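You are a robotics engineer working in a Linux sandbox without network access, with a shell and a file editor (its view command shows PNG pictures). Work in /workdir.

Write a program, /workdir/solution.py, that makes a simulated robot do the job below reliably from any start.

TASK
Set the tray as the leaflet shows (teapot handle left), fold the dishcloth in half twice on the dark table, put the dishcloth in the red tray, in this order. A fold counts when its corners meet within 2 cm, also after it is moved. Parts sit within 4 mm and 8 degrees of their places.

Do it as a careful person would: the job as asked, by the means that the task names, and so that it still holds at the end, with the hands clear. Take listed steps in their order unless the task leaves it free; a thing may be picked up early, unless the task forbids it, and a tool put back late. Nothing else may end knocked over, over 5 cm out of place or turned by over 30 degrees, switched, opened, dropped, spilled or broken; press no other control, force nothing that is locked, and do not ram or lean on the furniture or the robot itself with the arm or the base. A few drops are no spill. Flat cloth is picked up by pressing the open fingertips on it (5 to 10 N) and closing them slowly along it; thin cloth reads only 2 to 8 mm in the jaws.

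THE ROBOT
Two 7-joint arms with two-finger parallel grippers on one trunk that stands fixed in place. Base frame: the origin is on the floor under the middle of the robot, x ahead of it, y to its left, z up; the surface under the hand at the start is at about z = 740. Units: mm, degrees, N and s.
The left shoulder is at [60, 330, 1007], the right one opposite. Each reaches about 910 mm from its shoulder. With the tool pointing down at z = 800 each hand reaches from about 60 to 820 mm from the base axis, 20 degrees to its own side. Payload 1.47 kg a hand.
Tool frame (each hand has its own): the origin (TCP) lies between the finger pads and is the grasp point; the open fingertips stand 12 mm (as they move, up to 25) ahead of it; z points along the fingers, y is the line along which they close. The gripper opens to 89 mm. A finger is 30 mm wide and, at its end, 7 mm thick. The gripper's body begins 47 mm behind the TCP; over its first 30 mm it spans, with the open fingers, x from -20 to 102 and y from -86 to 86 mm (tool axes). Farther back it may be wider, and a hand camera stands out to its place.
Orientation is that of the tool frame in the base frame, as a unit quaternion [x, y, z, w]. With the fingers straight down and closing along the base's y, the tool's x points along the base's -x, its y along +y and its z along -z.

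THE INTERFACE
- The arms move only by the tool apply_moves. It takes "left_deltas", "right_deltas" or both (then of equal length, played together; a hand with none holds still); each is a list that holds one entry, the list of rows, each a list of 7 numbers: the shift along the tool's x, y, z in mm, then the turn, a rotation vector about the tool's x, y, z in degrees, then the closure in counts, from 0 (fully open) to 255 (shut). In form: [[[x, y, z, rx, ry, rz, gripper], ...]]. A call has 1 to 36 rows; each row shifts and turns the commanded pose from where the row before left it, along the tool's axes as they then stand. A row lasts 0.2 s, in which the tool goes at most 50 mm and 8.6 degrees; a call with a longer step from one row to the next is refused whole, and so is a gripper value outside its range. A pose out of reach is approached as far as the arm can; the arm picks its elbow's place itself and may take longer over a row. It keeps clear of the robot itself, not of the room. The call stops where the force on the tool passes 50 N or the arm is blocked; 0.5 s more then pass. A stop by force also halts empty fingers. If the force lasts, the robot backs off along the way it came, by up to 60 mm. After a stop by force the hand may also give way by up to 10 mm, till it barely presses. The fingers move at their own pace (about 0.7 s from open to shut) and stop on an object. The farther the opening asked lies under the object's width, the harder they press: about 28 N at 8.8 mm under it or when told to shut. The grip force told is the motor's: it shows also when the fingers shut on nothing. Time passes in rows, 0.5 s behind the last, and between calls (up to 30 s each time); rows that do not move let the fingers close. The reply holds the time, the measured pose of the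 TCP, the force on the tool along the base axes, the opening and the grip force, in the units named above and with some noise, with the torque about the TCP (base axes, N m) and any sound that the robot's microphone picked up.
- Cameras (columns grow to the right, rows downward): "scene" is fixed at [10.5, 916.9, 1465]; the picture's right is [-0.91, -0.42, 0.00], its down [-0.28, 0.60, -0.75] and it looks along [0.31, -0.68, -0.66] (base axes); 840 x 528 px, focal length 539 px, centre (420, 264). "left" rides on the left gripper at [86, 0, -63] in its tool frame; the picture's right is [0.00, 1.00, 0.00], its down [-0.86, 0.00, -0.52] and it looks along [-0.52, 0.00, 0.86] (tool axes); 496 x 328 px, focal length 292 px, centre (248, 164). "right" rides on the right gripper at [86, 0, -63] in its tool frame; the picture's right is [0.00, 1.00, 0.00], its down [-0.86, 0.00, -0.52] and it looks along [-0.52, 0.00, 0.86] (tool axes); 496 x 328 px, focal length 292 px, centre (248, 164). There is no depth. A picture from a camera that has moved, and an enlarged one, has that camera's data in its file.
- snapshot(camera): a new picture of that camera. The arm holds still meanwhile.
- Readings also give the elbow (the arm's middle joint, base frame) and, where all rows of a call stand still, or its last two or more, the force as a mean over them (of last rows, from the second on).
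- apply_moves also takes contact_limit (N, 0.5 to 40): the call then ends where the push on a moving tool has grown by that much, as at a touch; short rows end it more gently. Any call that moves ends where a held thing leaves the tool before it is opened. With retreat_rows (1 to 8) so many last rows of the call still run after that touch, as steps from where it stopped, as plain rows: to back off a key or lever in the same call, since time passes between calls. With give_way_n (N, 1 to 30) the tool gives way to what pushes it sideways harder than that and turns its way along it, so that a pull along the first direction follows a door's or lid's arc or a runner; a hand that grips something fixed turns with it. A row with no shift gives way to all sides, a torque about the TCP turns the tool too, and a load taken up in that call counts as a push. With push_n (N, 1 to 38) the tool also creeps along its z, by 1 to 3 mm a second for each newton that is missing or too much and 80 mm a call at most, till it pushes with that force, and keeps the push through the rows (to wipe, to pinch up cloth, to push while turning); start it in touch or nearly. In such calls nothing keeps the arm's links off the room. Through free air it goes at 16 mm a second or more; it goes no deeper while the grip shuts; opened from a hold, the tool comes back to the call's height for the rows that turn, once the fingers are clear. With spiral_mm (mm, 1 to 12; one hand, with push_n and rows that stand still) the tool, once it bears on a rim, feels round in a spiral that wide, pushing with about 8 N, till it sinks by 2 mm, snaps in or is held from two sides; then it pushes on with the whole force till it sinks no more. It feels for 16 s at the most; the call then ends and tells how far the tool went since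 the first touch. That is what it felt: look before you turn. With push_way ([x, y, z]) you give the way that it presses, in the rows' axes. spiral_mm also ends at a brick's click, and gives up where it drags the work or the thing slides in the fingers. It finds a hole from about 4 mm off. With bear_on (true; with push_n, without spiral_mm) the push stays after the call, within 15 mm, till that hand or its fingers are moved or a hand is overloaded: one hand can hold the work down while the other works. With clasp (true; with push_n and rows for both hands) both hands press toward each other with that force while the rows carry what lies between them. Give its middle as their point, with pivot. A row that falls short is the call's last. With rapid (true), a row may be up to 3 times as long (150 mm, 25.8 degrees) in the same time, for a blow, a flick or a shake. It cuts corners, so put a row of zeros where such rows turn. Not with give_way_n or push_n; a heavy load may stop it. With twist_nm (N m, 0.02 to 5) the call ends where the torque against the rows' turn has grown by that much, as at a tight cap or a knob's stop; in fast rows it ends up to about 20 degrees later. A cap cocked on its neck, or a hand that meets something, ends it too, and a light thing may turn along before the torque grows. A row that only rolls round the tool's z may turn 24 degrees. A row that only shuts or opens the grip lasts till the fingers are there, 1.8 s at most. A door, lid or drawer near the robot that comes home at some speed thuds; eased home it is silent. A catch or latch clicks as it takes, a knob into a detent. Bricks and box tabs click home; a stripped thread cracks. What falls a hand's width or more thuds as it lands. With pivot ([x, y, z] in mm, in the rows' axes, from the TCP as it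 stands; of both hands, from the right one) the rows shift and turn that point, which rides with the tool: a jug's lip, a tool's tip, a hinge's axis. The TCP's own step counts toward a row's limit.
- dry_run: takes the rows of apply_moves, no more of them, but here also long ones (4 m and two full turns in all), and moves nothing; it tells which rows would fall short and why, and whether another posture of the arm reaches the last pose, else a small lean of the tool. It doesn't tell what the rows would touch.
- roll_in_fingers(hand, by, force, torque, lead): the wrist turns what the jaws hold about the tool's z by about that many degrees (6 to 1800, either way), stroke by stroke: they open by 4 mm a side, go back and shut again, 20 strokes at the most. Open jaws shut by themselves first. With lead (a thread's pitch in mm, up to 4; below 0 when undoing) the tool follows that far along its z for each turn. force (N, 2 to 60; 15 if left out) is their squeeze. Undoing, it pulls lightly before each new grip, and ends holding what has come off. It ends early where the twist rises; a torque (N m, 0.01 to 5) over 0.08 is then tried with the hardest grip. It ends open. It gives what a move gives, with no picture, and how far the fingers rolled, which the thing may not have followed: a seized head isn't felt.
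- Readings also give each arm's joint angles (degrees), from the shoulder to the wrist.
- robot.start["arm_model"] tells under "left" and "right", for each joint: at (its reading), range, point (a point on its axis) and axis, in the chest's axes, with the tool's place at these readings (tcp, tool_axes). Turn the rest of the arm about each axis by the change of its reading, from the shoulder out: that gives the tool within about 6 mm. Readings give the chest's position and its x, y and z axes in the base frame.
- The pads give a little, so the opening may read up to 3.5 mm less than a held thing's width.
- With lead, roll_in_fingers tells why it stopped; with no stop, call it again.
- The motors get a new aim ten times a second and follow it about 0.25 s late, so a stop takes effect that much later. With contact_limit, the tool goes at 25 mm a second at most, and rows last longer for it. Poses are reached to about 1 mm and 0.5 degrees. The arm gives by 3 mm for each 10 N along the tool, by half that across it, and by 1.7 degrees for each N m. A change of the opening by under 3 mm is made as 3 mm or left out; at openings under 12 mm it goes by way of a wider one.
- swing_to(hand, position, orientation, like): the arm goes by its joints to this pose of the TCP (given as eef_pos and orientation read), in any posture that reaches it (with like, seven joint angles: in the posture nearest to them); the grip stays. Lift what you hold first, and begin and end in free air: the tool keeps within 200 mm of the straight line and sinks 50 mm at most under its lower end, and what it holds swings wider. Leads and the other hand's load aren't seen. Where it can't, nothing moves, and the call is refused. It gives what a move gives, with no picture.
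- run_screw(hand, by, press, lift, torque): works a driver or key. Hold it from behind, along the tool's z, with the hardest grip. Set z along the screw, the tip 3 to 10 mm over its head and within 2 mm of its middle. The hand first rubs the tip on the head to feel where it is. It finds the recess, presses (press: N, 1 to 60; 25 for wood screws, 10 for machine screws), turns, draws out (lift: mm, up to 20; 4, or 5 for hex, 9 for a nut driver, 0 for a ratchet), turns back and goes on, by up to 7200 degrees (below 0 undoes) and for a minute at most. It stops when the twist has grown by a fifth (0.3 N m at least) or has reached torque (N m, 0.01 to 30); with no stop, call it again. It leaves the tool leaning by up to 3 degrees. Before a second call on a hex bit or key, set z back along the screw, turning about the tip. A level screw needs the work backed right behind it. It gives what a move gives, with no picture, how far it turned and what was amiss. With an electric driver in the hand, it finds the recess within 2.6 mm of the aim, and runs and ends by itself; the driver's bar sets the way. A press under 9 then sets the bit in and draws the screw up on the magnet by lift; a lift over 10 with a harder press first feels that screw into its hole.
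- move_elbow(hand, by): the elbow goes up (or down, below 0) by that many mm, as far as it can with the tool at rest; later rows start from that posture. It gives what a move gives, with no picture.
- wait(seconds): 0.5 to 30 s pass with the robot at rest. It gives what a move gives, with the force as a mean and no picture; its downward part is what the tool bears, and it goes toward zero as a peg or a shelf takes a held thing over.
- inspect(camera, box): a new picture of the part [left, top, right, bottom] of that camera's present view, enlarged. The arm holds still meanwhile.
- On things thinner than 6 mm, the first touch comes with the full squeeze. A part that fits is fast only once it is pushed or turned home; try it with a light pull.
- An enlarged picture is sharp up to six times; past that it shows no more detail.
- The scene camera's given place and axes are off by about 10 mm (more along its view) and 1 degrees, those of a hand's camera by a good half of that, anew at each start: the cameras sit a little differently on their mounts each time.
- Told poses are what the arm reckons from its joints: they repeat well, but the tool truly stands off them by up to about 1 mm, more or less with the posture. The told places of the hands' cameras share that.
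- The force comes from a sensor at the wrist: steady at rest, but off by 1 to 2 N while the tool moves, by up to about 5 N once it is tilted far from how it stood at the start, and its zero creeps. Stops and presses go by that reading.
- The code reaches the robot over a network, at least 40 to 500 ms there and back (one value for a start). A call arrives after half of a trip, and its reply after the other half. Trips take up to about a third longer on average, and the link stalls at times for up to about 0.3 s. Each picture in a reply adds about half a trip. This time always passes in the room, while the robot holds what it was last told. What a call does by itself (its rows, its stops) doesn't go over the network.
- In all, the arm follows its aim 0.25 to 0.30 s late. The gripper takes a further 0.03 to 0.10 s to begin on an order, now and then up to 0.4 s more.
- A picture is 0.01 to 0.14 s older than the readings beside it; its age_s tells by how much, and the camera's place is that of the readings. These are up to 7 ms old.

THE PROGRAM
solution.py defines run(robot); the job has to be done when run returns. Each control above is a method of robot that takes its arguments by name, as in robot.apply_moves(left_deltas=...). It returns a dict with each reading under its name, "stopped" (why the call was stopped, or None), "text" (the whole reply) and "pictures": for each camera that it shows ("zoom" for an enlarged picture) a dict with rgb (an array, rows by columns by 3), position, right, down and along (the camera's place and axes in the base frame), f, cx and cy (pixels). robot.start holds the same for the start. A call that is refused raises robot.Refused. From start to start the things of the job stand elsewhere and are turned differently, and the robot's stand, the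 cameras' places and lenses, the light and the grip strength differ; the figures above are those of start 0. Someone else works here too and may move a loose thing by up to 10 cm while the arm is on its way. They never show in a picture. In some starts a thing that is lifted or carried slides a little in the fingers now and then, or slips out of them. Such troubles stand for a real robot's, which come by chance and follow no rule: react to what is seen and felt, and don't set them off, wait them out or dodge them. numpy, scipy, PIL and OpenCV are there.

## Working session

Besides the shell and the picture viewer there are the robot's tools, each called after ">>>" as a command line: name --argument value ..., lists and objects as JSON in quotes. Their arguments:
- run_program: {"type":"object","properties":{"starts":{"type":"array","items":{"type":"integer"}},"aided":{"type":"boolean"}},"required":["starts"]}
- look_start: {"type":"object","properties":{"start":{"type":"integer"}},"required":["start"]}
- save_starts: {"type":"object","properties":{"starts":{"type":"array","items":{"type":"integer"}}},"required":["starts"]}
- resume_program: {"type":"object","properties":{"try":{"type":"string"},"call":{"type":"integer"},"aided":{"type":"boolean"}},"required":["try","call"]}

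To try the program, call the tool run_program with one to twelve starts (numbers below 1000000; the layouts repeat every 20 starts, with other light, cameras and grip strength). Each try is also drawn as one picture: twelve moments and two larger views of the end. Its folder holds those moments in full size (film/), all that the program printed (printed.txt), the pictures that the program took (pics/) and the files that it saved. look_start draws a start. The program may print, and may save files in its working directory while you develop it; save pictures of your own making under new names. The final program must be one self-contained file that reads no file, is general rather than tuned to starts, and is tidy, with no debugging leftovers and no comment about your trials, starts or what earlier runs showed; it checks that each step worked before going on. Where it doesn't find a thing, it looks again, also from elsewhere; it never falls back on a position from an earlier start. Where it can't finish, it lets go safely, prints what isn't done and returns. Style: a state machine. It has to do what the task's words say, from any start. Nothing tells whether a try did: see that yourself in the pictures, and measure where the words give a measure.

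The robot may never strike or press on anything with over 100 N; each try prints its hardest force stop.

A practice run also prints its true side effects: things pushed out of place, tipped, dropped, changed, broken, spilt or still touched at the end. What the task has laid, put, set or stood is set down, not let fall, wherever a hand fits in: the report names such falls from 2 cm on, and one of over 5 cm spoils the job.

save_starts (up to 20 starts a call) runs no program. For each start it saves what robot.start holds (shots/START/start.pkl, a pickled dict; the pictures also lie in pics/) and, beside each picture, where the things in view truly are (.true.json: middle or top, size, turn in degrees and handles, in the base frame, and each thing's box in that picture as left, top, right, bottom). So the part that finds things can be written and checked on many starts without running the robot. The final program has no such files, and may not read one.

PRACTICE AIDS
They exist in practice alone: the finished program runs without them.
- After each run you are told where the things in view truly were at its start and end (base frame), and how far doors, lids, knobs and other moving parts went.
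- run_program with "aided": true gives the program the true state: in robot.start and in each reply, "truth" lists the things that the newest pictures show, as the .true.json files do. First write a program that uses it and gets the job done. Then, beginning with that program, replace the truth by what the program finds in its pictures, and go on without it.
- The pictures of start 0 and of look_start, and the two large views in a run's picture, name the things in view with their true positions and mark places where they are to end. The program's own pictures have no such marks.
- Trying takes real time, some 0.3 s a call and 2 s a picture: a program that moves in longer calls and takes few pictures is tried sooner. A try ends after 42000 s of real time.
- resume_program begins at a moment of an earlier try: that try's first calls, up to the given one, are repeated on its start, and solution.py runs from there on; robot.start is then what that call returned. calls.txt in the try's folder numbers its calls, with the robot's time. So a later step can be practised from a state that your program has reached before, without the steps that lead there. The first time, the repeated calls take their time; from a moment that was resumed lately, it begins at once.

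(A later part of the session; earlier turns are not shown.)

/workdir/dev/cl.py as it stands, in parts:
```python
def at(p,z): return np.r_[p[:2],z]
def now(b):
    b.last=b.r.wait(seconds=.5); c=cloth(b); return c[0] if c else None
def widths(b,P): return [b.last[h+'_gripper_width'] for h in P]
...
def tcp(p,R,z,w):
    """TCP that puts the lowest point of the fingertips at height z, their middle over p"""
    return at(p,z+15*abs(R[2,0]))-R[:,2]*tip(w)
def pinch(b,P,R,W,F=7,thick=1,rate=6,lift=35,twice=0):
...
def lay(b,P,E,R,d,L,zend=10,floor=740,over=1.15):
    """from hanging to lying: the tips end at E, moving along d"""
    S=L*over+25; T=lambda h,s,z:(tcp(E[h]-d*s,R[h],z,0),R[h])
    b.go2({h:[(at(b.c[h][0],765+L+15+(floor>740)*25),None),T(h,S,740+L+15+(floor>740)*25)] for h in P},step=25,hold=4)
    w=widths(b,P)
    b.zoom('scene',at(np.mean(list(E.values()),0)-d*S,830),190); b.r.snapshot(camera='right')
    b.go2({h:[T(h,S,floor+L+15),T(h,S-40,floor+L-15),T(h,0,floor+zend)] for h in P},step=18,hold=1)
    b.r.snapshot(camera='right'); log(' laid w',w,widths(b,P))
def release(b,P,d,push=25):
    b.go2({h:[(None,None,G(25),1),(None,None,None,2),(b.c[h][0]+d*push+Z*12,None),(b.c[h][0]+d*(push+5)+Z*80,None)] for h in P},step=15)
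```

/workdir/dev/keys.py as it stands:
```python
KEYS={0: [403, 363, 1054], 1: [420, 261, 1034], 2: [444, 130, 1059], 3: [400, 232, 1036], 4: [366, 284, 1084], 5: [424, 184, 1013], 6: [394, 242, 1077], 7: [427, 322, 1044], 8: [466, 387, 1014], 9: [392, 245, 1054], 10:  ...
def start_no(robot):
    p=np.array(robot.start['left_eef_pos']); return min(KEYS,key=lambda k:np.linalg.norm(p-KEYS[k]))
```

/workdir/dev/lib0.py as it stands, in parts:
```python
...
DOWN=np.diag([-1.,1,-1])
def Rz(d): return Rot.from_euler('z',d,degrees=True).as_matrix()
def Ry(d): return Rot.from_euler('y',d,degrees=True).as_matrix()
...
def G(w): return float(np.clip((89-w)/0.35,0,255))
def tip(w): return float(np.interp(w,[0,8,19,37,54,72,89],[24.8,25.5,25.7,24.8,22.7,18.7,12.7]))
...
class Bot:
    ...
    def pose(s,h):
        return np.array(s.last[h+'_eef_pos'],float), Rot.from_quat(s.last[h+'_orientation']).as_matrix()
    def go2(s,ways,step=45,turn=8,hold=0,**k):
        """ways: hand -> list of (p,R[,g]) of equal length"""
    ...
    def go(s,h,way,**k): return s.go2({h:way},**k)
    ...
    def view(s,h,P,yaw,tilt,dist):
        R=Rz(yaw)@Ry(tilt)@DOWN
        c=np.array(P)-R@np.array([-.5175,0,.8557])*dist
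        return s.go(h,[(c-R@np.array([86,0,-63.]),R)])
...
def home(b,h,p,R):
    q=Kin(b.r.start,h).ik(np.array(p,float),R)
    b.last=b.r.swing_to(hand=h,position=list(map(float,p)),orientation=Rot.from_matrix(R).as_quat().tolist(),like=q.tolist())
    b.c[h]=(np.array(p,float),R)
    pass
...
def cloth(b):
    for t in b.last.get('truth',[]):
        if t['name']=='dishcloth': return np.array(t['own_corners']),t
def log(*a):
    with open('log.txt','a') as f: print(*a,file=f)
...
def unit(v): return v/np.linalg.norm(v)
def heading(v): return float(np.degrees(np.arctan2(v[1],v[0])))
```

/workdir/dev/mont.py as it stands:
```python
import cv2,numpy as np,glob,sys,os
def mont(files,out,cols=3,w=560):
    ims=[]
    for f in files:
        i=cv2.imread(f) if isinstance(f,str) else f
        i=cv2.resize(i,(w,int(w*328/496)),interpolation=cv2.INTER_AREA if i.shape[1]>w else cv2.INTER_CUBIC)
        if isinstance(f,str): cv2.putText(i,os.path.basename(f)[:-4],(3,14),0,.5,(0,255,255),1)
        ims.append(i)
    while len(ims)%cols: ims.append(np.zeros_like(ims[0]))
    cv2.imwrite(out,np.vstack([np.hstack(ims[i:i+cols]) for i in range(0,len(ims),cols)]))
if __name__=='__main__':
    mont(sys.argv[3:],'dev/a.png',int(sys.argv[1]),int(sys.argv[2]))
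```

```bash
cd /workdir; d=runs/017_start8/pics; python3 dev/mont.py 4 400 $d/024_right.png $d/035_left.png $d/036_right.png $d/040_zoom.png $d/041_right.png $d/044_right.png $d/051_right.png $d/059_right.png $d/063_zoom.png $d/064_right.png $d/066_right.png $d/071_right.png
```

```text
(no output)
```

View /workdir/dev/a.png

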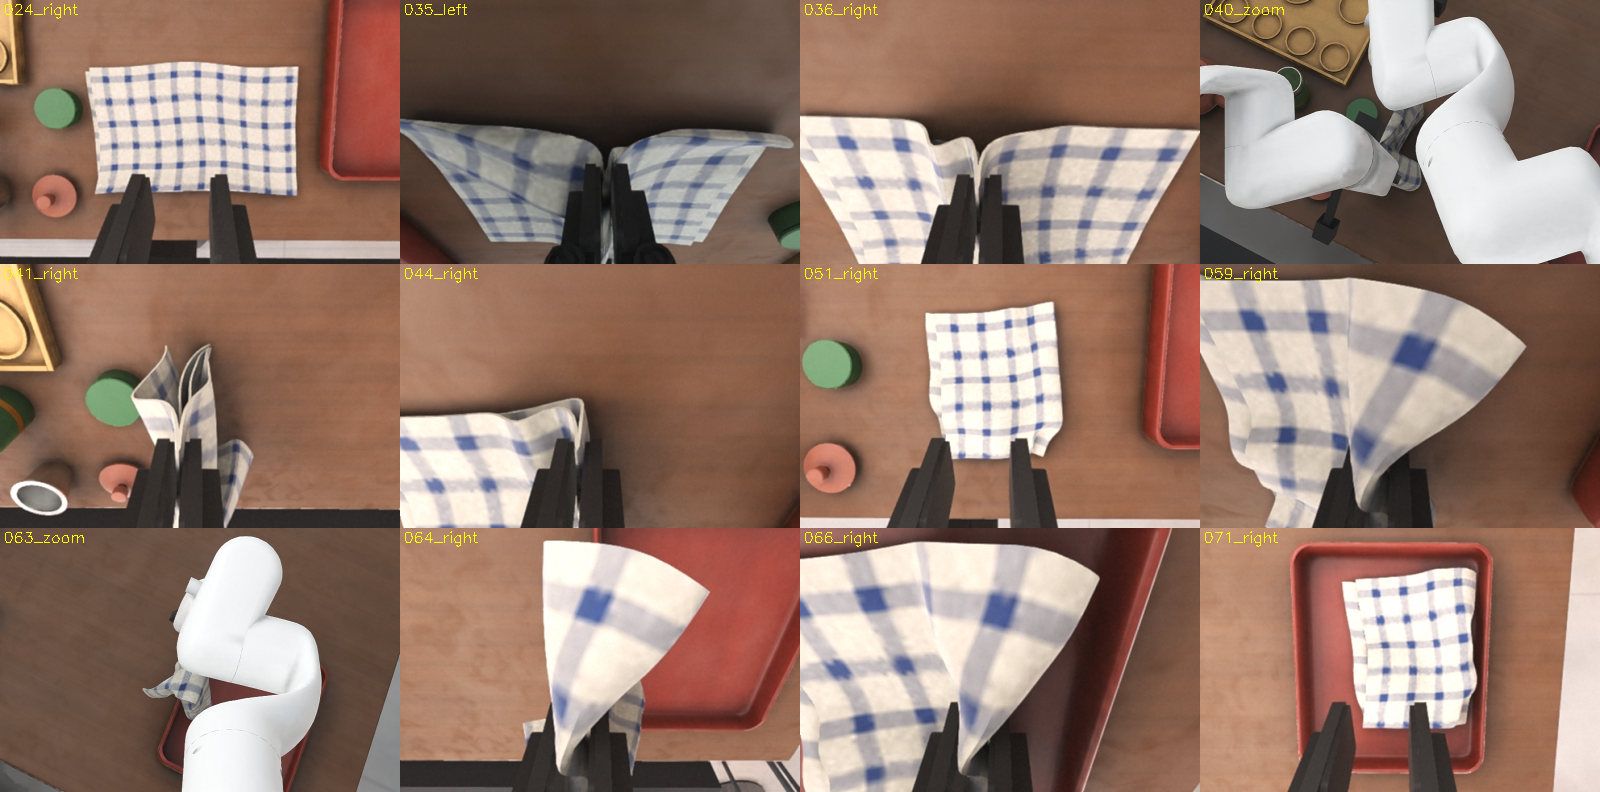

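```bash
cd /workdir; for s in 9 11 8 10 17 1; do cat runs/010_start$s/log.txt | sed 's/NR NL FR FL.*w /w /' | cut -c1-130; done; ls runs/010_start17/pics
```

```text
PARAM 9 ('x', 36, 9, 18, 12, 0, 80, 0)
left 0 bal -0.45 z 740.9 F [-1.3, 2.5, 11.1] w 0.0 0.0
SHORT left [-1.3  2.4 -4.1] []
left 1 bal -0.18 z 741.3 F [-0.6, 2.2, 9.8] w 5.6 2.5
right 0 bal -0.86 z 740.8 F [-3.1, -1.1, 12.3] w 2.5 2.5
lifted w 2.5 2.5 err [[-299, 11, 0], [-295, -3, 2]]
dragged w 2.5 2.5 err [[-294, 17, 12], [-296, 2, 13]]
end w 2.5 2.5 err [[-25, 8, 3], [-31, -3, 4]]
SHORT right [2.4 2.8 2.1] []
open w 79.7 79.7 err [[-19, 6, 4], [-32, -7, 2]]
up w 79.7 79.7 err [[-19, 6, 4], [-32, -7, 2]]
PARAM 11 ('x', 36, 9, 18, 25, 35, 80, 0)
left 0 bal -0.95 z 740.9 F [-1.9, 1.5, 10.5] w 0.0 0.0
SHORT left [-1.7  1.7 -4.9] []
left 1 bal -0.29 z 740.9 F [-1.0, 0.7, 9.7] w 2.4 2.4
SHORT right [-2.6 -0.8 -4.4] []
right 0 bal -1.10 z 740.6 F [-2.1, -1.9, 10.8] w 8.4 1.9
lifted w 2.4 1.9 err [[-296, 38, 0], [-295, 23, 4]]
dragged w 2.4 1.9 err [[-293, 38, 5], [-297, 23, 18]]
end w 2.4 2.4 err [[-33, 16, 13], [-33, 1, 32]]
SHORT left [-3.1 -2.4  2.7] []
SHORT right [-0.9  3.8  0.9] []
open w 79.7 79.9 err [[-22, 4, 2], [-29, -5, 3]]
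SHORT left [  1.5   4.2 -83.9] ['left hand out of reach, approached as far as the arm can: row 2 (row 2: the arm is stretched; sho
SHORT right [  0.7  -3.4 -76.2] ['left hand out of reach, approached as far as the arm can: row 2 (row 2: the arm is stretched; sh
up w 79.7 79.9 err [[-22, 4, 2], [-29, -5, 3]]
PARAM 8 ('y', 36, 9, 8, 15, 40, 70, 0)
SHORT left [-1.7  1.1 -3.9] []
left 0 bal 1.22 z 740.6 F [-2.0, 2.2, 12.7] w 1.6 1.6
right 0 bal -0.11 z 741.0 F [-2.8, -0.4, 13.0] w 0.0 0.0
right 1 bal -0.01 z 741.0 F [-1.2, -0.2, 10.6] w 4.7 5.2
lifted w 1.6 5.2 err [[-335, 40, 0], [-333, -5, 9]]
dragged w 1.6 5.2 err [[-330, 58, 5], [-335, 4, 20]]
SHORT left [-19.4  -8.1  41.6] ['left hand out of reach, approached as far as the arm can: row 22 (row 22: the arm is stretched; s
SHORT right [-11.8  11.2  32.5] ['left hand out of reach, approached as far as the arm can: row 22 (row 22: the arm is stretched; 
end w 1.6 2.3 err [[-36, 37, 34], [-32, -18, 53]]
SHORT right [-1.1  4.4 -1. ] []
open w 69.7 69.7 err [[-51, 34, 2], [-27, -9, 2]]
SHORT left [  2.3  10.  -66.5] ['left hand out of reach, approached as far as the arm can: row 2 (row 2: the arm is stretched; sho
SHORT right [  1.9 -17.4 -55.8] ['left hand out of reach, approached as far as the arm can: row 2 (row 2: the arm is stretched; sh
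up w 69.7 69.7 err [[-51, 34, 2], [-27, -9, 2]]
PARAM 10 ('d', 36, 16, 0, 12, 0, 70, 90)
left 0 bal 1.40 z 741.0 F [-1.9, 3.0, 14.2] w 0.0 0.0
left 1 bal 1.16 z 740.8 F [-2.2, 2.3, 13.7] w 5.5 2.2
SHORT right [-1.5 -1.5 -4.2] []
right 0 bal -1.12 z 741.4 F [-1.3, -1.8, 11.4] w 1.9 1.9
lifted w 2.2 1.9 err [[-312, 18, 0], [-283, -51, 0]]
dragged w 2.2 1.9 err [[-304, 27, 7], [-282, -49, 12]]
SHORT left [ -2.8 -13.1   2.6] []
SHORT right [ 0.7 12.7  4.5] []
end w 1.9 2.2 err [[-11, 30, 3], [-19, -53, 5]]
SHORT left [-0.3 -5.   2. ] []
SHORT right [0.8 5.1 1.7] []
open w 69.9 69.9 err [[-36, 17, 3], [-29, -55, 1]]
SHORT left [ 4.2 13.7 -4.1] []
SHORT right [ -0.1 -14.1  -5.7] []
up w 69.9 69.9 err [[-25, 15, 2], [-30, -55, 2]]
PARAM 17 ('e', 36, -8, 18, 12, 20, 70, 0)
left 0 bal 1.04 z 740.0 F [1.1, 1.1, 7.8] w 0.0 0.0
SHORT left [-2.   2.5 -5.5] []
left 1 bal 0.99 z 740.0 F [1.3, 1.2, 7.8] w 2.1 2.1
right 0 bal 1.05 z 739.9 F [0.9, -1.8, 7.6] w 0.0 0.0
right 1 bal 0.85 z 739.9 F [1.1, -1.7, 7.3] w 2.4 2.4
lifted w 2.1 2.4 err [[-298, 18, 11], [-308, -1, 9]]
dragged w 2.1 2.4 err [[-296, 16, 25], [-308, -8, 24]]
end w 2.1 2.4 err [[-13, 5, 13], [-32, 1, 14]]
open w 70.3 69.6 err [[-44, 6, 3], [-43, 10, 6]]
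up w 70.3 69.6 err [[-44, 6, 3], [-44, 10, 9]]
PARAM 1 ('r', 30, 22, 0, 12, 0, 70, 90)
SHORT left [-0.8  2.2 -4.2] []
left 0 bal -0.10 z 741.4 F [-2.0, 2.2, 10.6] w 2.3 2.3
right 0 bal -0.38 z 741.2 F [-3.2, -1.4, 13.8] w 0.0 0.0
right 1 bal -0.26 z 741.0 F [-1.6, -1.4, 9.9] w 2.3 2.3
lifted w 2.3 2.3 err [[-320, 24, 27], [-332, 8, 17]]
dragged w 2.3 2.3 err [[-318, 31, 40], [-332, 15, 31]]
SHORT left [-1.6 -5.7  1.1] []
end w 2.0 2.7 err [[-5, 2, 29], [-4, -8, 20]]
SHORT right [1.3 6.9 1. ] []
open w 70.6 69.4 err [[7, 32, 53], [3, -19, 8]]
SHORT left [ 2.2  4.5 -2.2] []
SHORT right [-2.  -5.9 -0.5] []
up w 70.6 69.4 err [[-33, 2, 8], [-6, -14, 1]]
000_left.json
000_left.png
000_right.json
000_right.png
000_scene.json
000_scene.png
009_left.json
009_left.png
017_left.json
017_left.png
025_right.json
025_right.png
032_right.json
032_right.png
039_right.json
039_right.png
042_right.json
042_right.png
050_right.json
050_right.png
```

```bash
cd /workdir; cat > dev/e11.py <<'E'
def run(robot):
    b=Bot(robot); X=np.array([1.,0,0]); Y=np.array([0,1.,0]); h='right'
    b.go(h,[([420,-100,950],Rz(180)@DOWN)])
    C=now(b); o=[1,0,2,3]
    def st(): return now(b)[o]
    c=st(); log(c.tolist())
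    R=Rz(180)@DOWN
    for F,sg in ((2,1),(7,-1),(15,1)):
        c=st(); P=c.mean(0)-X*40
        b.go(h,[(tcp(P,R,790,30),R,G(30))],hold=2); b.go(h,[(tcp(P,R,746,30),R)],step=8,hold=1)
        r=b.go(h,[(None,None,None,3)],push_n=F,bear_on=True)
        r=b.go(h,[(b.c[h][0]+Y*sg*24,None)],step=3,push_n=F)
        log('drag F',F,r[h+'_force'],'z',r[h+'_eef_pos'][2]-tip(30),(st()-c)[:,:2].astype(int).tolist())
        b.go(h,[(tcp(b.c[h][0],R,790,30),R)],step=15,hold=1); b.c[h]=(b.pose(h)[0],R)
    for F,dy in ((7,0),(3,80),(7,-80)):
        c=st(); P=c.mean(0)-X*22+Y*dy; W=54
        b.go(h,[(tcp(P,R,790,W),R,G(W))],hold=2); b.go(h,[(tcp(P,R,746,W),R)],step=8,hold=1)
        r=b.go(h,[(None,None,None,3)],push_n=F,bear_on=True)
        for w in (46,38,30,22,14,0):
            r=b.go(h,[(None,None,G(w),2),(None,None,None,1)],push_n=F,bear_on=True); robot.snapshot(camera=h)
            d=st()-c; log(' F',F,'w',r[h+'_gripper_width'],'z %.1f'%(r[h+'_eef_pos'][2]-tip(w)),'N',d[:2,1],'F',d[2:,1])
        b.go(h,[(tcp(b.c[h][0],R,750,0),R)],step=15,hold=1); b.c[h]=(b.pose(h)[0],R)
        b.go(h,[(None,None,G(60),1),(None,None,None,2),(tcp(b.c[h][0],R,790,0),R)],step=15,hold=1)
        d=st()-c; log(' released N',d[:2,1],'F',d[2:,1])
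E
cat dev/lib0.py dev/keys.py dev/cl.py dev/e11.py > solution.py
```

```text
(no output)
```

>>> resume_program --try "017_start8" --call 15 --aided true

```text
start 8: the program ran to its end; ended at 206 s after 99 calls; force stops 0; side effects: none; picture: runs/018_start8/film.png
truly, at the start (base frame, mm): clay teapot middle [324.0, 327.0, 772.0], turned -3.0 degrees; tea strainer middle [302.0, 192.0, 758.0], turned 75.0 degrees; teapot lid middle [299.0, 106.0, 756.0], turned 96.0 degrees; green tea caddy middle [401.0, 210.0, 775.0], turned 91.0 degrees; caddy lid middle [417.0, 93.0, 750.0], turned -84.0 degrees; tasting cup middle [323.0, 465.0, 765.0], turned 72.0 degrees; tasting cup middle [492.0, 542.0, 765.0], turned -27.0 degrees; tasting cup middle [629.0, 555.0, 765.0], turned 134.0 degrees; tasting cup middle [429.0, 456.0, 765.0], turned -8.0 degrees; dishcloth middle [425.0, -88.0, 741.0], its own corners [[251.0, 57.0, 741.0], [248.0, -217.0, 741.0], [591.0, -227.0, 741.0], [594.0, 47.0, 742.0]], 100% lying open; dark table top [580.0, 50.0, 740.0], turned -90.0 degrees; towel basket top [450.0, -350.0, 745.0], turned -90.0 degrees; bamboo tea tray middle [535.0, 275.0, 748.0], turned -90.0 degrees; tea tray leaflet middle [762.0, 263.0, 873.0], turned -84.0 degrees; red tray middle [450.0, -350.0, 755.0], turned -90.0 degrees
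truly, at the end (base frame, mm): clay teapot middle [324.0, 327.0, 772.0], turned -3.0 degrees; tea strainer middle [302.0, 192.0, 758.0], turned 75.0 degrees; teapot lid middle [299.0, 106.0, 756.0], turned 96.0 degrees; green tea caddy middle [401.0, 210.0, 775.0], turned 91.0 degrees; caddy lid middle [417.0, 96.0, 750.0], turned -82.0 degrees; tasting cup middle [323.0, 465.0, 765.0], turned 72.0 degrees; tasting cup middle [492.0, 542.0, 765.0], turned -27.0 degrees; tasting cup middle [629.0, 555.0, 765.0], turned 134.0 degrees; tasting cup middle [429.0, 456.0, 765.0], turned -8.0 degrees; dishcloth middle [414.0, -66.0, 744.0], its own corners [[481.0, 80.0, 741.0], [506.0, -173.0, 741.0], [509.0, -165.0, 743.0], [496.0, 50.0, 743.0]], 50% lying open; dark table top [580.0, 50.0, 740.0], turned -90.0 degrees; red tray middle [450.0, -350.0, 755.0], turned -90.0 degrees; bamboo tea tray middle [535.0, 275.0, 748.0], turned -90.0 degrees; tea tray leaflet middle [762.0, 263.0, 873.0], turned -84.0 degrees
```

```bash
cd /workdir; cat runs/018_start8/log.txt; d=runs/018_start8/pics; python3 dev/mont.py 6 260 $(ls $d/*_right.png | tail -18)
```

```text
[[471.0, -212.0, 741.0], [466.0, 61.0, 741.0], [473.0, -216.0, 743.0], [470.0, 55.0, 743.0]]
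drag F 2 [0.2, -0.6, 1.0] z 742.65 [[7, 26], [-5, 14], [8, 26], [-6, 18]]
drag F 7 [-0.2, 2.9, 7.1] z 741.85 [[0, -20], [3, -13], [0, -20], [3, -15]]
drag F 15 [0.3, -4.4, 16.5] z 741.5500000000001 [[8, 24], [3, 15], [9, 24], [3, 18]]
SHORT right [-4.5 -0.1 -8.4] []
 F 7 w 46.0 z 742.1 N [6. 2.] F [6. 1.]
 F 7 w 37.7 z 742.1 N [13.  0.] F [13. -2.]
 F 7 w 29.9 z 742.4 N [17. -5.] F [17. -8.]
 F 7 w 22.1 z 742.2 N [23. -9.] F [ 23. -12.]
 F 7 w 14.3 z 742.1 N [ 24. -14.] F [ 25. -20.]
 F 7 w 9.6 z 743.5 N [ 25. -15.] F [ 26. -30.]
 released N [18. -8.] F [ 14. -27.]
 F 3 w 45.2 z 742.1 N [0. 2.] F [-1. -3.]
 F 3 w 37.2 z 742.1 N [-1.  5.] F [-1. -7.]
 F 3 w 29.6 z 742.2 N [-2.  6.] F [ -3. -11.]
 F 3 w 21.3 z 742.1 N [-3. 10.] F [ -4. -16.]
 F 3 w 14.0 z 742.0 N [-4. 14.] F [ -5. -14.]
 F 3 w 2.3 z 742.5 N [-6. 19.] F [-6. -9.]
 released N [-6. 19.] F [-6. 10.]
 F 7 w 45.5 z 742.5 N [7. 0.] F [6. 0.]
 F 7 w 38.5 z 742.1 N [10.  0.] F [11.  0.]
 F 7 w 28.9 z 742.5 N [14. -3.] F [15. -2.]
 F 7 w 21.3 z 742.2 N [17. -6.] F [19. -6.]
 F 7 w 14.8 z 742.3 N [18. -8.] F [21. -8.]
 F 7 w 2.3 z 742.5 N [18. -8.] F [19. -8.]
 released N [-1. -8.] F [15. -8.]
```

View /workdir/dev/a.png

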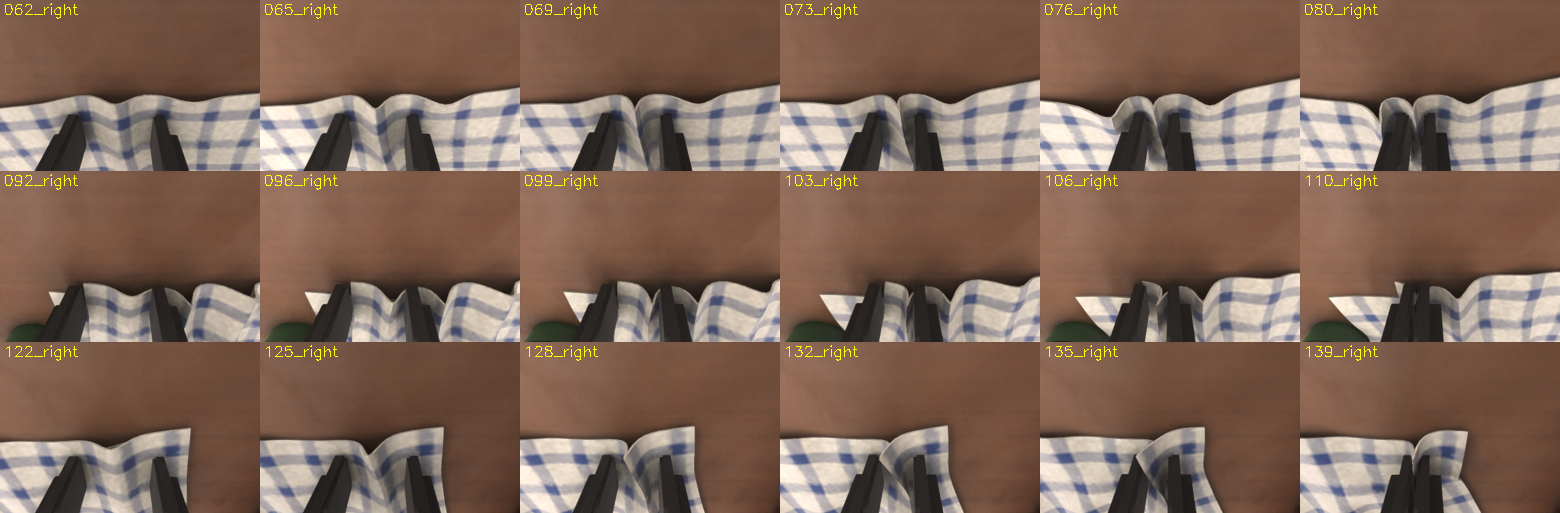

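```bash
cd /workdir; cat >> dev/cl.py <<'E'
def pinch2(b,P,R,W,F=7,thick=1,rate=6,lift=35,ws=22,up=6,shift=None):
    """gather under pressure down to ws, unload, shut"""
    if not isinstance(W,dict): W={h:W for h in P}
    b.go2({h:[(tcp(P[h],R[h],825,W[h]),R[h],G(W[h])),(tcp(P[h],R[h],780,W[h]),R[h])] for h in P},hold=2)
    b.go2({h:[(tcp(P[h],R[h],743+thick,W[h]),R[h])] for h in P},step=8,hold=1)
    r=b.go2({h:[(None,None,None,3)] for h in P},push_n=F,bear_on=True)
    n=int((max(W.values())-ws)/rate)+2; sh=np.zeros(3) if shift is None else shift
    b.go2({h:[(b.c[h][0]-R[h][:,2]*(tip(w)-tip(W[h]))+sh*(W[h]-w)/2,None,G(w),1) for w in np.linspace(W[h],ws,n)[1:]]+[(None,None,None,1)] for h in P},push_n=F,bear_on=True)
    r1=b.last; P={h:P[h]+sh*(W[h]-ws)/2 for h in P}
    b.go2({h:[(b.c[h][0]+Z*up,None,None,2),(None,None,None,1),(None,None,255,1),(None,None,None,2)] for h in P})
    r2=b.last; w0=widths(b,P)
    b.go2({h:[(tcp(P[h],R[h],740+lift,0),R[h])] for h in P},step=15,hold=1)
    for h in P: b.c[h]=(b.pose(h)[0],b.c[h][1])
    log(' pinch z',[round(float(r1[h+'_eef_pos'][2]-tip(ws)),1) for h in P],[round(float(r2[h+'_eef_pos'][2]-tip(0)),1) for h in P],'w',w0,widths(b,P))
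    return min(widths(b,P))>.8
E
cat > dev/e12.py <<'E'
def run(robot):
    b=Bot(robot); sn=start_no(robot); W=46
    W2,ws,up,W3,ws3,off3={2:(54,22,6,66,26,0),18:(62,22,6,66,26,10),10:(62,28,6,76,30,0),9:(70,28,9,76,30,10),7:(54,22,4,66,26,10),8:(62,22,9,56,26,0),11:(70,34,6,66,30,0),16:(54,28,4,76,34,10)}[sn]
    C,t=cloth(b); T={t['name']:t for t in robot.start['truth']}
    tray=np.array(T['bamboo tea tray']['centre']); red=tray+[-85,-625,0]
    home(b,'right',[420,C[:,1].min()-50,1000],Rz(120)@DOWN)
    home(b,'left',[420,C[:,1].max()+150,1000],Rz(150)@DOWN)
    ix=C[:,0].argsort(); n=ix[:2][C[ix[:2],1].argsort()]; f=ix[2:][C[ix[2:],1].argsort()]; o=np.r_[n,f]
    X=np.array([1.,0,0]); Y=np.array([0,1.,0])
    def state(tag):
        c=now(b)[o]; log(tag,'e1',(c[:2]-c[2:]).astype(int)[:,:2].tolist(),'e2',(c[[0,2]]-c[[1,3]]).astype(int)[:,:2].tolist(),'max',int(np.linalg.norm(c[:,None]-c,axis=2).max()),'top',cloth(b)[1]['top_z']); return c
    log('START',sn,W2,ws,up,W3,ws3,off3)
    NR,NL,FR,FL=C[o]
    ex=unit((FL-NL+FR-NR)*[1,1,0]); ey=np.cross(Z,ex); a=heading(ex)
    P={'left':(NL+FL)/2-ey*22,'right':(NR+FR)/2+ey*22}; R={h:Rz(90+a)@DOWN for h in P}
    pinch(b,P,R,W)
    xf=red[0]-85; yc=(tray[1]-135+red[1]+100)/2-25; half=np.linalg.norm(P['left']-P['right'])/2
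    lay(b,P,{'left':np.array([xf,yc+half,0]),'right':np.array([xf,yc-half,0])},{h:Rz(90)@DOWN for h in P},-X,171.5-W/2)
    release(b,P,-X)
    NR,NL,FR,FL=c=state('fold1')
    ey=unit((NL+FL-NR-FR)*[1,1,0]); ex=np.cross(ey,Z); a=heading(ex); M=c.mean(0)-ex*85
    b.go('left',[([350,yc+280,950],Rz(30)@DOWN)])
    b.view('right',M,180,25,330); robot.snapshot(camera='right')
    R0={'right':Rz(180)@DOWN,'left':Ry(-12)@DOWN}; P={'left':M-ex*60,'right':M+ex*64}; R={h:Rz(a)@R0[h] for h in P}
    b.go('right',[(at(P['right'],870),R['right'])]); b.go('left',[(at(P['left']+Y*150,870),R['left'])])
    pinch2(b,P,R,W2,thick=4,ws=ws,up=up); robot.snapshot(camera='left'); robot.snapshot(camera='right')
    c=state('lifted'); log(' asym N,F',[round(float((c[i]+c[i+1]-2*b.pose('right')[0])@ey)) for i in (0,2)])
    lay(b,P,{'left':np.array([xf+20,yc-45,0]),'right':np.array([xf+144,yc-45,0])},R0,-Y,137-W2/2+5,zend=12)
    release(b,P,-Y)
    c=state('fold2'); M=c.mean(0)-X*85-Y*66
    b.go('left',[([350,yc+200,950],None),([300,400,1000],Rz(90)@DOWN)])
    b.view('right',M,180,25,280); robot.snapshot(camera='right')
    P={'right':M-Y*66+Y*(W3/2-14)+X*off3}; R={'right':Rz(180)@DOWN}
    pinch2(b,P,R,W3,thick=7,ws=ws3,up=4); robot.snapshot(camera='right'); state('lifted')
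    T=lambda y,z:(tcp(red+X*off3+Y*y,R['right'],z,0),None)
    b.go('right',[T(170,800),T(95,805)],step=18); robot.snapshot(camera='right')
    b.go('right',[T(35,795),T(-55,760)],step=18,hold=1); robot.snapshot(camera='right'); log(' w',widths(b,P))
    release(b,P,-Y,12); state('tray')
    b.view('right',at(red,745),180,25,280); robot.snapshot(camera='right')
E
cat dev/lib0.py dev/keys.py dev/cl.py dev/e12.py > solution.py
```

```text
(no output)
```

>>> run_program --starts '[2,7,8,9,10,11,16,18]' --aided true

```text
start 2: the program ran to its end; ended at 111 s after 54 calls; force stops 0; side effects: none; picture: runs/019_start2/film.png
truly, at the start (base frame, mm): clay teapot middle [375.0, 211.0, 772.0], turned -2.0 degrees; tea strainer middle [344.0, 62.0, 758.0], turned 84.0 degrees; teapot lid middle [353.0, -33.0, 756.0], turned 116.0 degrees; green tea caddy middle [441.0, 55.0, 775.0], turned 96.0 degrees; caddy lid middle [507.0, -53.0, 750.0], turned 87.0 degrees; tasting cup middle [590.0, 319.0, 765.0], turned 132.0 degrees; tasting cup middle [591.0, 431.0, 765.0], turned -9.0 degrees; tasting cup middle [502.0, 366.0, 765.0], turned 27.0 degrees; tasting cup middle [339.0, 374.0, 765.0], turned -117.0 degrees; dishcloth middle [491.0, -249.0, 741.0], its own corners [[317.0, -104.0, 741.0], [314.0, -377.0, 741.0], [657.0, -386.0, 741.0], [660.0, -113.0, 742.0]], 100% lying open; dark table top [630.0, -100.0, 740.0], turned -90.0 degrees; towel basket top [500.0, -500.0, 745.0], turned -90.0 degrees; bamboo tea tray middle [585.0, 125.0, 748.0], turned -90.0 degrees; red tray middle [500.0, -500.0, 755.0], turned -90.0 degrees; tea tray leaflet middle [826.0, 163.0, 873.0], turned -94.0 degrees
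truly, at the end (base frame, mm): clay teapot middle [375.0, 211.0, 772.0], turned -2.0 degrees; tea strainer middle [344.0, 62.0, 758.0], turned 84.0 degrees; teapot lid middle [353.0, -33.0, 756.0], turned 116.0 degrees; green tea caddy middle [441.0, 55.0, 775.0], turned 96.0 degrees; caddy lid middle [507.0, -53.0, 750.0], turned 87.0 degrees; tasting cup middle [590.0, 319.0, 765.0], turned 132.0 degrees; tasting cup middle [591.0, 431.0, 765.0], turned -9.0 degrees; tasting cup middle [502.0, 366.0, 765.0], turned 27.0 degrees; tasting cup middle [339.0, 374.0, 765.0], turned -117.0 degrees; dishcloth middle [508.0, -519.0, 752.0], its own corners [[574.0, -432.0, 748.0], [562.0, -437.0, 747.0], [581.0, -443.0, 746.0], [574.0, -450.0, 753.0]], 26% lying open; dark table top [630.0, -100.0, 740.0], turned -90.0 degrees; towel basket top [500.0, -500.0, 745.0], turned -90.0 degrees; red tray middle [500.0, -500.0, 755.0], turned -90.0 degrees

start 7: the program ran to its end; ended at 107 s after 54 calls; force stops 0; side effects: none; picture: runs/019_start7/film.png
truly, at the start (base frame, mm): clay teapot middle [389.0, 343.0, 772.0], turned -6.0 degrees; tea strainer middle [338.0, 209.0, 758.0], turned 98.0 degrees; teapot lid middle [331.0, 126.0, 756.0], turned 94.0 degrees; green tea caddy middle [435.0, 198.0, 775.0], turned 83.0 degrees; caddy lid middle [452.0, 122.0, 750.0], turned 83.0 degrees; tasting cup middle [645.0, 488.0, 765.0], turned 62.0 degrees; tasting cup middle [624.0, 588.0, 765.0], turned 146.0 degrees; tasting cup middle [429.0, 483.0, 765.0], turned -67.0 degrees; tasting cup middle [451.0, 575.0, 765.0], turned -150.0 degrees; dishcloth middle [532.0, -87.0, 741.0], its own corners [[365.0, 66.0, 741.0], [349.0, -206.0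, 741.0], [691.0, -233.0, 741.0], [707.0, 41.0, 742.0]], 100% lying open; dark table top [630.0, 50.0, 740.0], turned -90.0 degrees; towel basket top [500.0, -350.0, 745.0], turned -90.0 degrees; bamboo tea tray middle [585.0, 275.0, 748.0], turned -90.0 degrees; red tray middle [500.0, -350.0, 755.0], turned -90.0 degrees
truly, at the end (base frame, mm): clay teapot middle [389.0, 343.0, 772.0], turned -6.0 degrees; tea strainer middle [338.0, 209.0, 758.0], turned 98.0 degrees; teapot lid middle [331.0, 126.0, 756.0], turned 94.0 degrees; green tea caddy middle [435.0, 198.0, 775.0], turned 83.0 degrees; caddy lid middle [452.0, 122.0, 750.0], turned 83.0 degrees; tasting cup middle [645.0, 488.0, 765.0], turned 62.0 degrees; tasting cup middle [624.0, 588.0, 765.0], turned 146.0 degrees; tasting cup middle [429.0, 483.0, 765.0], turned -67.0 degrees; tasting cup middle [451.0, 575.0, 765.0], turned -150.0 degrees; dishcloth middle [504.0, -363.0, 751.0], its own corners [[589.0, -289.0, 749.0], [576.0, -293.0, 748.0], [585.0, -294.0, 746.0], [547.0, -301.0, 752.0]], 27% lying open; dark table top [630.0, 50.0, 740.0], turned -90.0 degrees; towel basket top [500.0, -350.0, 745.0], turned -90.0 degrees; red tray middle [500.0, -350.0, 755.0], turned -90.0 degrees; bamboo tea tray middle [585.0, 275.0, 748.0], turned -90.0 degrees

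start 8: the program ran to its end; ended at 125 s after 54 calls; force stops 0; side effects: none; picture: runs/019_start8/film.png
truly, at the start (base frame, mm): clay teapot middle [324.0, 327.0, 772.0], turned -3.0 degrees; tea strainer middle [302.0, 192.0, 758.0], turned 75.0 degrees; teapot lid middle [299.0, 106.0, 756.0], turned 96.0 degrees; green tea caddy middle [401.0, 210.0, 775.0], turned 91.0 degrees; caddy lid middle [417.0, 93.0, 750.0], turned -84.0 degrees; tasting cup middle [323.0, 465.0, 765.0], turned 72.0 degrees; tasting cup middle [492.0, 542.0, 765.0], turned -27.0 degrees; tasting cup middle [629.0, 555.0, 765.0], turned 134.0 degrees; tasting cup middle [429.0, 456.0, 765.0], turned -8.0 degrees; dishcloth middle [425.0, -88.0, 741.0], its own corners [[251.0, 57.0, 741.0], [248.0, -217.0, 741.0], [591.0, -227.0, 741.0], [594.0, 47.0, 742.0]], 100% lying open; dark table top [580.0, 50.0, 740.0], turned -90.0 degrees; towel basket top [450.0, -350.0, 745.0], turned -90.0 degrees; bamboo tea tray middle [535.0, 275.0, 748.0], turned -90.0 degrees; tea tray leaflet middle [762.0, 263.0, 873.0], turned -84.0 degrees; red tray middle [450.0, -350.0, 755.0], turned -90.0 degrees
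truly, at the end (base frame, mm): clay teapot middle [324.0, 327.0, 772.0], turned -3.0 degrees; tea strainer middle [302.0, 192.0, 758.0], turned 75.0 degrees; teapot lid middle [299.0, 106.0, 756.0], turned 96.0 degrees; green tea caddy middle [401.0, 210.0, 775.0], turned 91.0 degrees; caddy lid middle [417.0, 93.0, 750.0], turned -84.0 degrees; tasting cup middle [323.0, 465.0, 765.0], turned 72.0 degrees; tasting cup middle [492.0, 542.0, 765.0], turned -27.0 degrees; tasting cup middle [629.0, 555.0, 765.0], turned 134.0 degrees; tasting cup middle [429.0, 456.0, 765.0], turned -8.0 degrees; dishcloth middle [472.0, -357.0, 752.0], its own corners [[470.0, -256.0, 769.0], [477.0, -256.0, 758.0], [554.0, -279.0, 746.0], [560.0, -293.0, 752.0]], 32% lying open; dark table top [580.0, 50.0, 740.0], turned -90.0 degrees; towel basket top [450.0, -350.0, 745.0], turned -90.0 degrees; red tray middle [450.0, -350.0, 755.0], turned -90.0 degrees; bamboo tea tray middle [535.0, 275.0, 748.0], turned -90.0 degrees

start 9: the program ran to its end; ended at 104 s after 54 calls; force stops 0; side effects: none; picture: runs/019_start9/film.png
truly, at the start (base frame, mm): clay teapot middle [340.0, 283.0, 772.0], turned -3.0 degrees; tea strainer middle [321.0, 150.0, 758.0], turned 110.0 degrees; teapot lid middle [314.0, 62.0, 756.0], turned 93.0 degrees; green tea caddy middle [405.0, 152.0, 775.0], turned 87.0 degrees; caddy lid middle [400.0, 66.0, 750.0], turned 94.0 degrees; tasting cup middle [390.0, 400.0, 765.0], turned 94.0 degrees; tasting cup middle [598.0, 442.0, 765.0], turned -101.0 degrees; tasting cup middle [514.0, 423.0, 765.0], turned -13.0 degrees; tasting cup middle [469.0, 545.0, 765.0], turned -31.0 degrees; dishcloth middle [436.0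, -135.0, 741.0], its own corners [[254.0, 0.0, 741.0], [266.0, -273.0, 741.0], [609.0, -264.0, 741.0], [597.0, 9.0, 742.0]], 100% lying open; dark table top [580.0, 0.0, 740.0], turned -90.0 degrees; towel basket top [450.0, -400.0, 745.0], turned -90.0 degrees; bamboo tea tray middle [535.0, 225.0, 748.0], turned -90.0 degrees
truly, at the end (base frame, mm): clay teapot middle [340.0, 283.0, 772.0], turned -3.0 degrees; tea strainer middle [321.0, 150.0, 758.0], turned 110.0 degrees; teapot lid middle [314.0, 62.0, 756.0], turned 93.0 degrees; green tea caddy middle [405.0, 152.0, 775.0], turned 87.0 degrees; caddy lid middle [400.0, 66.0, 750.0], turned 94.0 degrees; tasting cup middle [390.0, 400.0, 765.0], turned 94.0 degrees; tasting cup middle [598.0, 442.0, 765.0], turned -101.0 degrees; tasting cup middle [514.0, 423.0, 765.0], turned -13.0 degrees; tasting cup middle [469.0, 545.0, 765.0], turned -31.0 degrees; dishcloth middle [459.0, -445.0, 757.0], its own corners [[548.0, -377.0, 746.0], [507.0, -377.0, 746.0], [530.0, -384.0, 746.0], [538.0, -378.0, 751.0]], 24% lying open; dark table top [580.0, 0.0, 740.0], turned -90.0 degrees; towel basket top [450.0, -400.0, 745.0], turned -90.0 degrees; red tray middle [450.0, -400.0, 755.0], turned -90.0 degrees; bamboo tea tray middle [535.0, 225.0, 748.0], turned -90.0 degrees

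start 10: the program ran to its end; ended at 112 s after 54 calls; force stops 0; side effects: none; picture: runs/019_start10/film.png
truly, at the start (base frame, mm): clay teapot middle [274.0, 381.0, 772.0], turned -10.0 degrees; tea strainer middle [231.0, 251.0, 758.0], turned 99.0 degrees; teapot lid middle [244.0, 170.0, 756.0], turned 87.0 degrees; green tea caddy middle [549.0, 506.0, 775.0], turned -78.0 degrees; caddy lid middle [341.0, 224.0, 750.0], turned 95.0 degrees; tasting cup middle [314.0, 514.0, 765.0], turned -79.0 degrees; tasting cup middle [650.0, 605.0, 765.0], turned -61.0 degrees; tasting cup middle [459.0, 543.0, 765.0], turned 46.0 degrees; tasting cup middle [344.0, 623.0, 765.0], turned 60.0 degrees; dishcloth middle [428.0, -33.0, 741.0], its own corners [[243.0, 98.0, 741.0], [261.0, -175.0, 741.0], [604.0, -158.0, 741.0], [586.0, 115.0, 742.0]], 100% lying open; dark table top [530.0, 100.0, 740.0], turned -90.0 degrees; towel basket top [400.0, -300.0, 745.0], turned -90.0 degrees; bamboo tea tray middle [485.0, 325.0, 748.0], turned -90.0 degrees; tea tray leaflet middle [721.0, 326.0, 873.0], turned -96.0 degrees; red tray middle [400.0, -300.0, 755.0], turned -90.0 degrees
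truly, at the end (base frame, mm): clay teapot middle [274.0, 381.0, 772.0], turned -10.0 degrees; tea strainer middle [231.0, 251.0, 758.0], turned 99.0 degrees; teapot lid middle [244.0, 170.0, 756.0], turned 87.0 degrees; green tea caddy middle [549.0, 506.0, 775.0], turned -78.0 degrees; caddy lid middle [341.0, 224.0, 750.0], turned 95.0 degrees; tasting cup middle [314.0, 514.0, 765.0], turned -79.0 degrees; tasting cup middle [650.0, 605.0, 765.0], turned -61.0 degrees; tasting cup middle [459.0, 543.0, 765.0], turned 46.0 degrees; tasting cup middle [344.0, 623.0, 765.0], turned 60.0 degrees; dishcloth middle [409.0, -330.0, 752.0], its own corners [[508.0, -272.0, 746.0], [477.0, -275.0, 748.0], [489.0, -278.0, 746.0], [495.0, -270.0, 751.0]], 26% lying open; dark table top [530.0, 100.0, 740.0], turned -90.0 degrees; towel basket top [400.0, -300.0, 745.0], turned -90.0 degrees; red tray middle [400.0, -300.0, 755.0], turned -90.0 degrees; bamboo tea tray middle [485.0, 325.0, 748.0], turned -90.0 degrees

start 11: the program ran to its end; ended at 107 s after 54 calls; force stops 0; side effects: none; picture: runs/019_start11/film.png
truly, at the start (base frame, mm): clay teapot middle [415.0, 356.0, 772.0], turned -3.0 degrees; tea strainer middle [331.0, 190.0, 758.0], turned 95.0 degrees; teapot lid middle [345.0, 109.0, 756.0], turned 84.0 degrees; green tea caddy middle [442.0, 223.0, 775.0], turned 100.0 degrees; caddy lid middle [576.0, 94.0, 750.0], turned 160.0 degrees; tasting cup middle [613.0, 477.0, 765.0], turned -10.0 degrees; tasting cup middle [518.0, 539.0, 765.0], turned 152.0 degrees; tasting cup middle [681.0, 586.0, 765.0], turned -40.0 degrees; tasting cup middle [411.0, 516.0, 765.0], turned 85.0 degrees; dishcloth middle [469.0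, -90.0, 741.0], its own corners [[296.0, 56.0, 741.0], [292.0, -218.0, 741.0], [634.0, -228.0, 741.0], [638.0, 45.0, 742.0]], 100% lying open; dark table top [630.0, 50.0, 740.0], turned -90.0 degrees; towel basket top [500.0, -350.0, 745.0], turned -90.0 degrees; bamboo tea tray middle [585.0, 275.0, 748.0], turned -90.0 degrees
truly, at the end (base frame, mm): clay teapot middle [415.0, 356.0, 772.0], turned -3.0 degrees; tea strainer middle [331.0, 190.0, 758.0], turned 95.0 degrees; teapot lid middle [345.0, 109.0, 756.0], turned 84.0 degrees; green tea caddy middle [442.0, 223.0, 775.0], turned 100.0 degrees; caddy lid middle [576.0, 94.0, 750.0], turned 160.0 degrees; tasting cup middle [613.0, 477.0, 765.0], turned -10.0 degrees; tasting cup middle [518.0, 539.0, 765.0], turned 152.0 degrees; tasting cup middle [681.0, 586.0, 765.0], turned -40.0 degrees; tasting cup middle [411.0, 516.0, 765.0], turned 85.0 degrees; dishcloth middle [520.0, -372.0, 756.0], its own corners [[539.0, -278.0, 752.0], [535.0, -284.0, 746.0], [582.0, -286.0, 746.0], [599.0, -304.0, 749.0]], 27% lying open; dark table top [630.0, 50.0, 740.0], turned -90.0 degrees; towel basket top [500.0, -350.0, 745.0], turned -90.0 degrees; red tray middle [500.0, -350.0, 755.0], turned -90.0 degrees; bamboo tea tray middle [585.0, 275.0, 748.0], turned -90.0 degrees

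start 16: the program ran to its end; ended at 122 s after 54 calls; force stops 0; side effects: none; picture: runs/019_start16/film.png
truly, at the start (base frame, mm): clay teapot middle [411.0, 280.0, 772.0], turned -1.0 degrees; tea strainer middle [344.0, 159.0, 758.0], turned 100.0 degrees; teapot lid middle [352.0, 78.0, 756.0], turned 87.0 degrees; green tea caddy middle [447.0, 143.0, 775.0], turned 93.0 degrees; caddy lid middle [433.0, 55.0, 750.0], turned 81.0 degrees; tasting cup middle [353.0, 433.0, 765.0], turned 66.0 degrees; tasting cup middle [583.0, 520.0, 765.0], turned -10.0 degrees; tasting cup middle [582.0, 414.0, 765.0], turned -98.0 degrees; tasting cup middle [445.0, 468.0, 765.0], turned -119.0 degrees; dishcloth middle [528.0, -133.0, 741.0], its own corners [[346.0, 1.0, 741.0], [359.0, -272.0, 741.0], [702.0, -261.0, 741.0], [689.0, 12.0, 742.0]], 100% lying open; dark table top [630.0, 0.0, 740.0], turned -90.0 degrees; bamboo tea tray middle [585.0, 225.0, 748.0], turned -90.0 degrees; red tray middle [500.0, -400.0, 755.0], turned -90.0 degrees
truly, at the end (base frame, mm): clay teapot middle [411.0, 280.0, 772.0], turned -1.0 degrees; tea strainer middle [344.0, 159.0, 758.0], turned 100.0 degrees; teapot lid middle [352.0, 78.0, 756.0], turned 87.0 degrees; green tea caddy middle [447.0, 143.0, 775.0], turned 93.0 degrees; caddy lid middle [433.0, 55.0, 750.0], turned 81.0 degrees; tasting cup middle [353.0, 433.0, 765.0], turned 66.0 degrees; tasting cup middle [583.0, 520.0, 765.0], turned -10.0 degrees; tasting cup middle [582.0, 414.0, 765.0], turned -98.0 degrees; tasting cup middle [445.0, 468.0, 765.0], turned -119.0 degrees; dishcloth middle [522.0, -450.0, 758.0], its own corners [[600.0, -359.0, 746.0], [548.0,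 -377.0, 746.0], [569.0, -394.0, 746.0], [580.0, -366.0, 748.0]], 24% lying open; dark table top [630.0, 0.0, 740.0], turned -90.0 degrees; towel basket top [500.0, -400.0, 745.0], turned -90.0 degrees; red tray middle [500.0, -400.0, 755.0], turned -90.0 degrees; bamboo tea tray middle [585.0, 225.0, 748.0], turned -90.0 degrees

start 18: the program ran to its end; ended at 102 s after 54 calls; force stops 0; side effects: none; picture: runs/019_start18/film.png
truly, at the start (base frame, mm): clay teapot middle [393.0, 223.0, 772.0], turned -93.0 degrees; tea strainer middle [355.0, 73.0, 758.0], turned 76.0 degrees; teapot lid middle [366.0, -45.0, 756.0], turned 94.0 degrees; green tea caddy middle [455.0, 119.0, 775.0], turned 0.0 degrees; caddy lid middle [442.0, -32.0, 750.0], turned 90.0 degrees; tasting cup middle [500.0, 327.0, 765.0], turned 2.0 degrees; tasting cup middle [337.0, 438.0, 765.0], turned -24.0 degrees; tasting cup middle [567.0, 440.0, 765.0], turned 68.0 degrees; tasting cup middle [484.0, 415.0, 765.0], turned -104.0 degrees; dishcloth middle [469.0, -234.0, 741.0], its own corners [[301.0, -83.0, 741.0], [287.0, -356.0, 741.0], [630.0, -379.0, 741.0], [643.0, -105.0, 742.0]], 100% lying open; dark table top [630.0, -100.0, 740.0], turned -90.0 degrees; towel basket top [500.0, -500.0, 745.0], turned -90.0 degrees; bamboo tea tray middle [585.0, 125.0, 748.0], turned -90.0 degrees; tea tray leaflet middle [824.0, 104.0, 873.0], turned -81.0 degrees; red tray middle [500.0, -500.0, 755.0], turned -90.0 degrees
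truly, at the end (base frame, mm): clay teapot middle [393.0, 223.0, 772.0], turned -93.0 degrees; tea strainer middle [355.0, 73.0, 758.0], turned 76.0 degrees; teapot lid middle [366.0, -45.0, 756.0], turned 94.0 degrees; green tea caddy middle [455.0, 119.0, 775.0], turned 0.0 degrees; caddy lid middle [442.0, -32.0, 750.0], turned 90.0 degrees; tasting cup middle [500.0, 327.0, 765.0], turned 2.0 degrees; tasting cup middle [337.0, 438.0, 765.0], turned -24.0 degrees; tasting cup middle [567.0, 440.0, 765.0], turned 68.0 degrees; tasting cup middle [484.0, 415.0, 765.0], turned -104.0 degrees; dishcloth middle [504.0, -519.0, 753.0], its own corners [[574.0, -444.0, 749.0], [574.0, -450.0, 748.0], [592.0, -448.0, 746.0], [570.0, -459.0, 753.0]], 28% lying open; dark table top [630.0, -100.0, 740.0], turned -90.0 degrees; towel basket top [500.0, -500.0, 745.0], turned -90.0 degrees; red tray middle [500.0, -500.0, 755.0], turned -90.0 degrees; red end cap middle [500.0, 685.0, 753.0], turned 90.0 degrees
```

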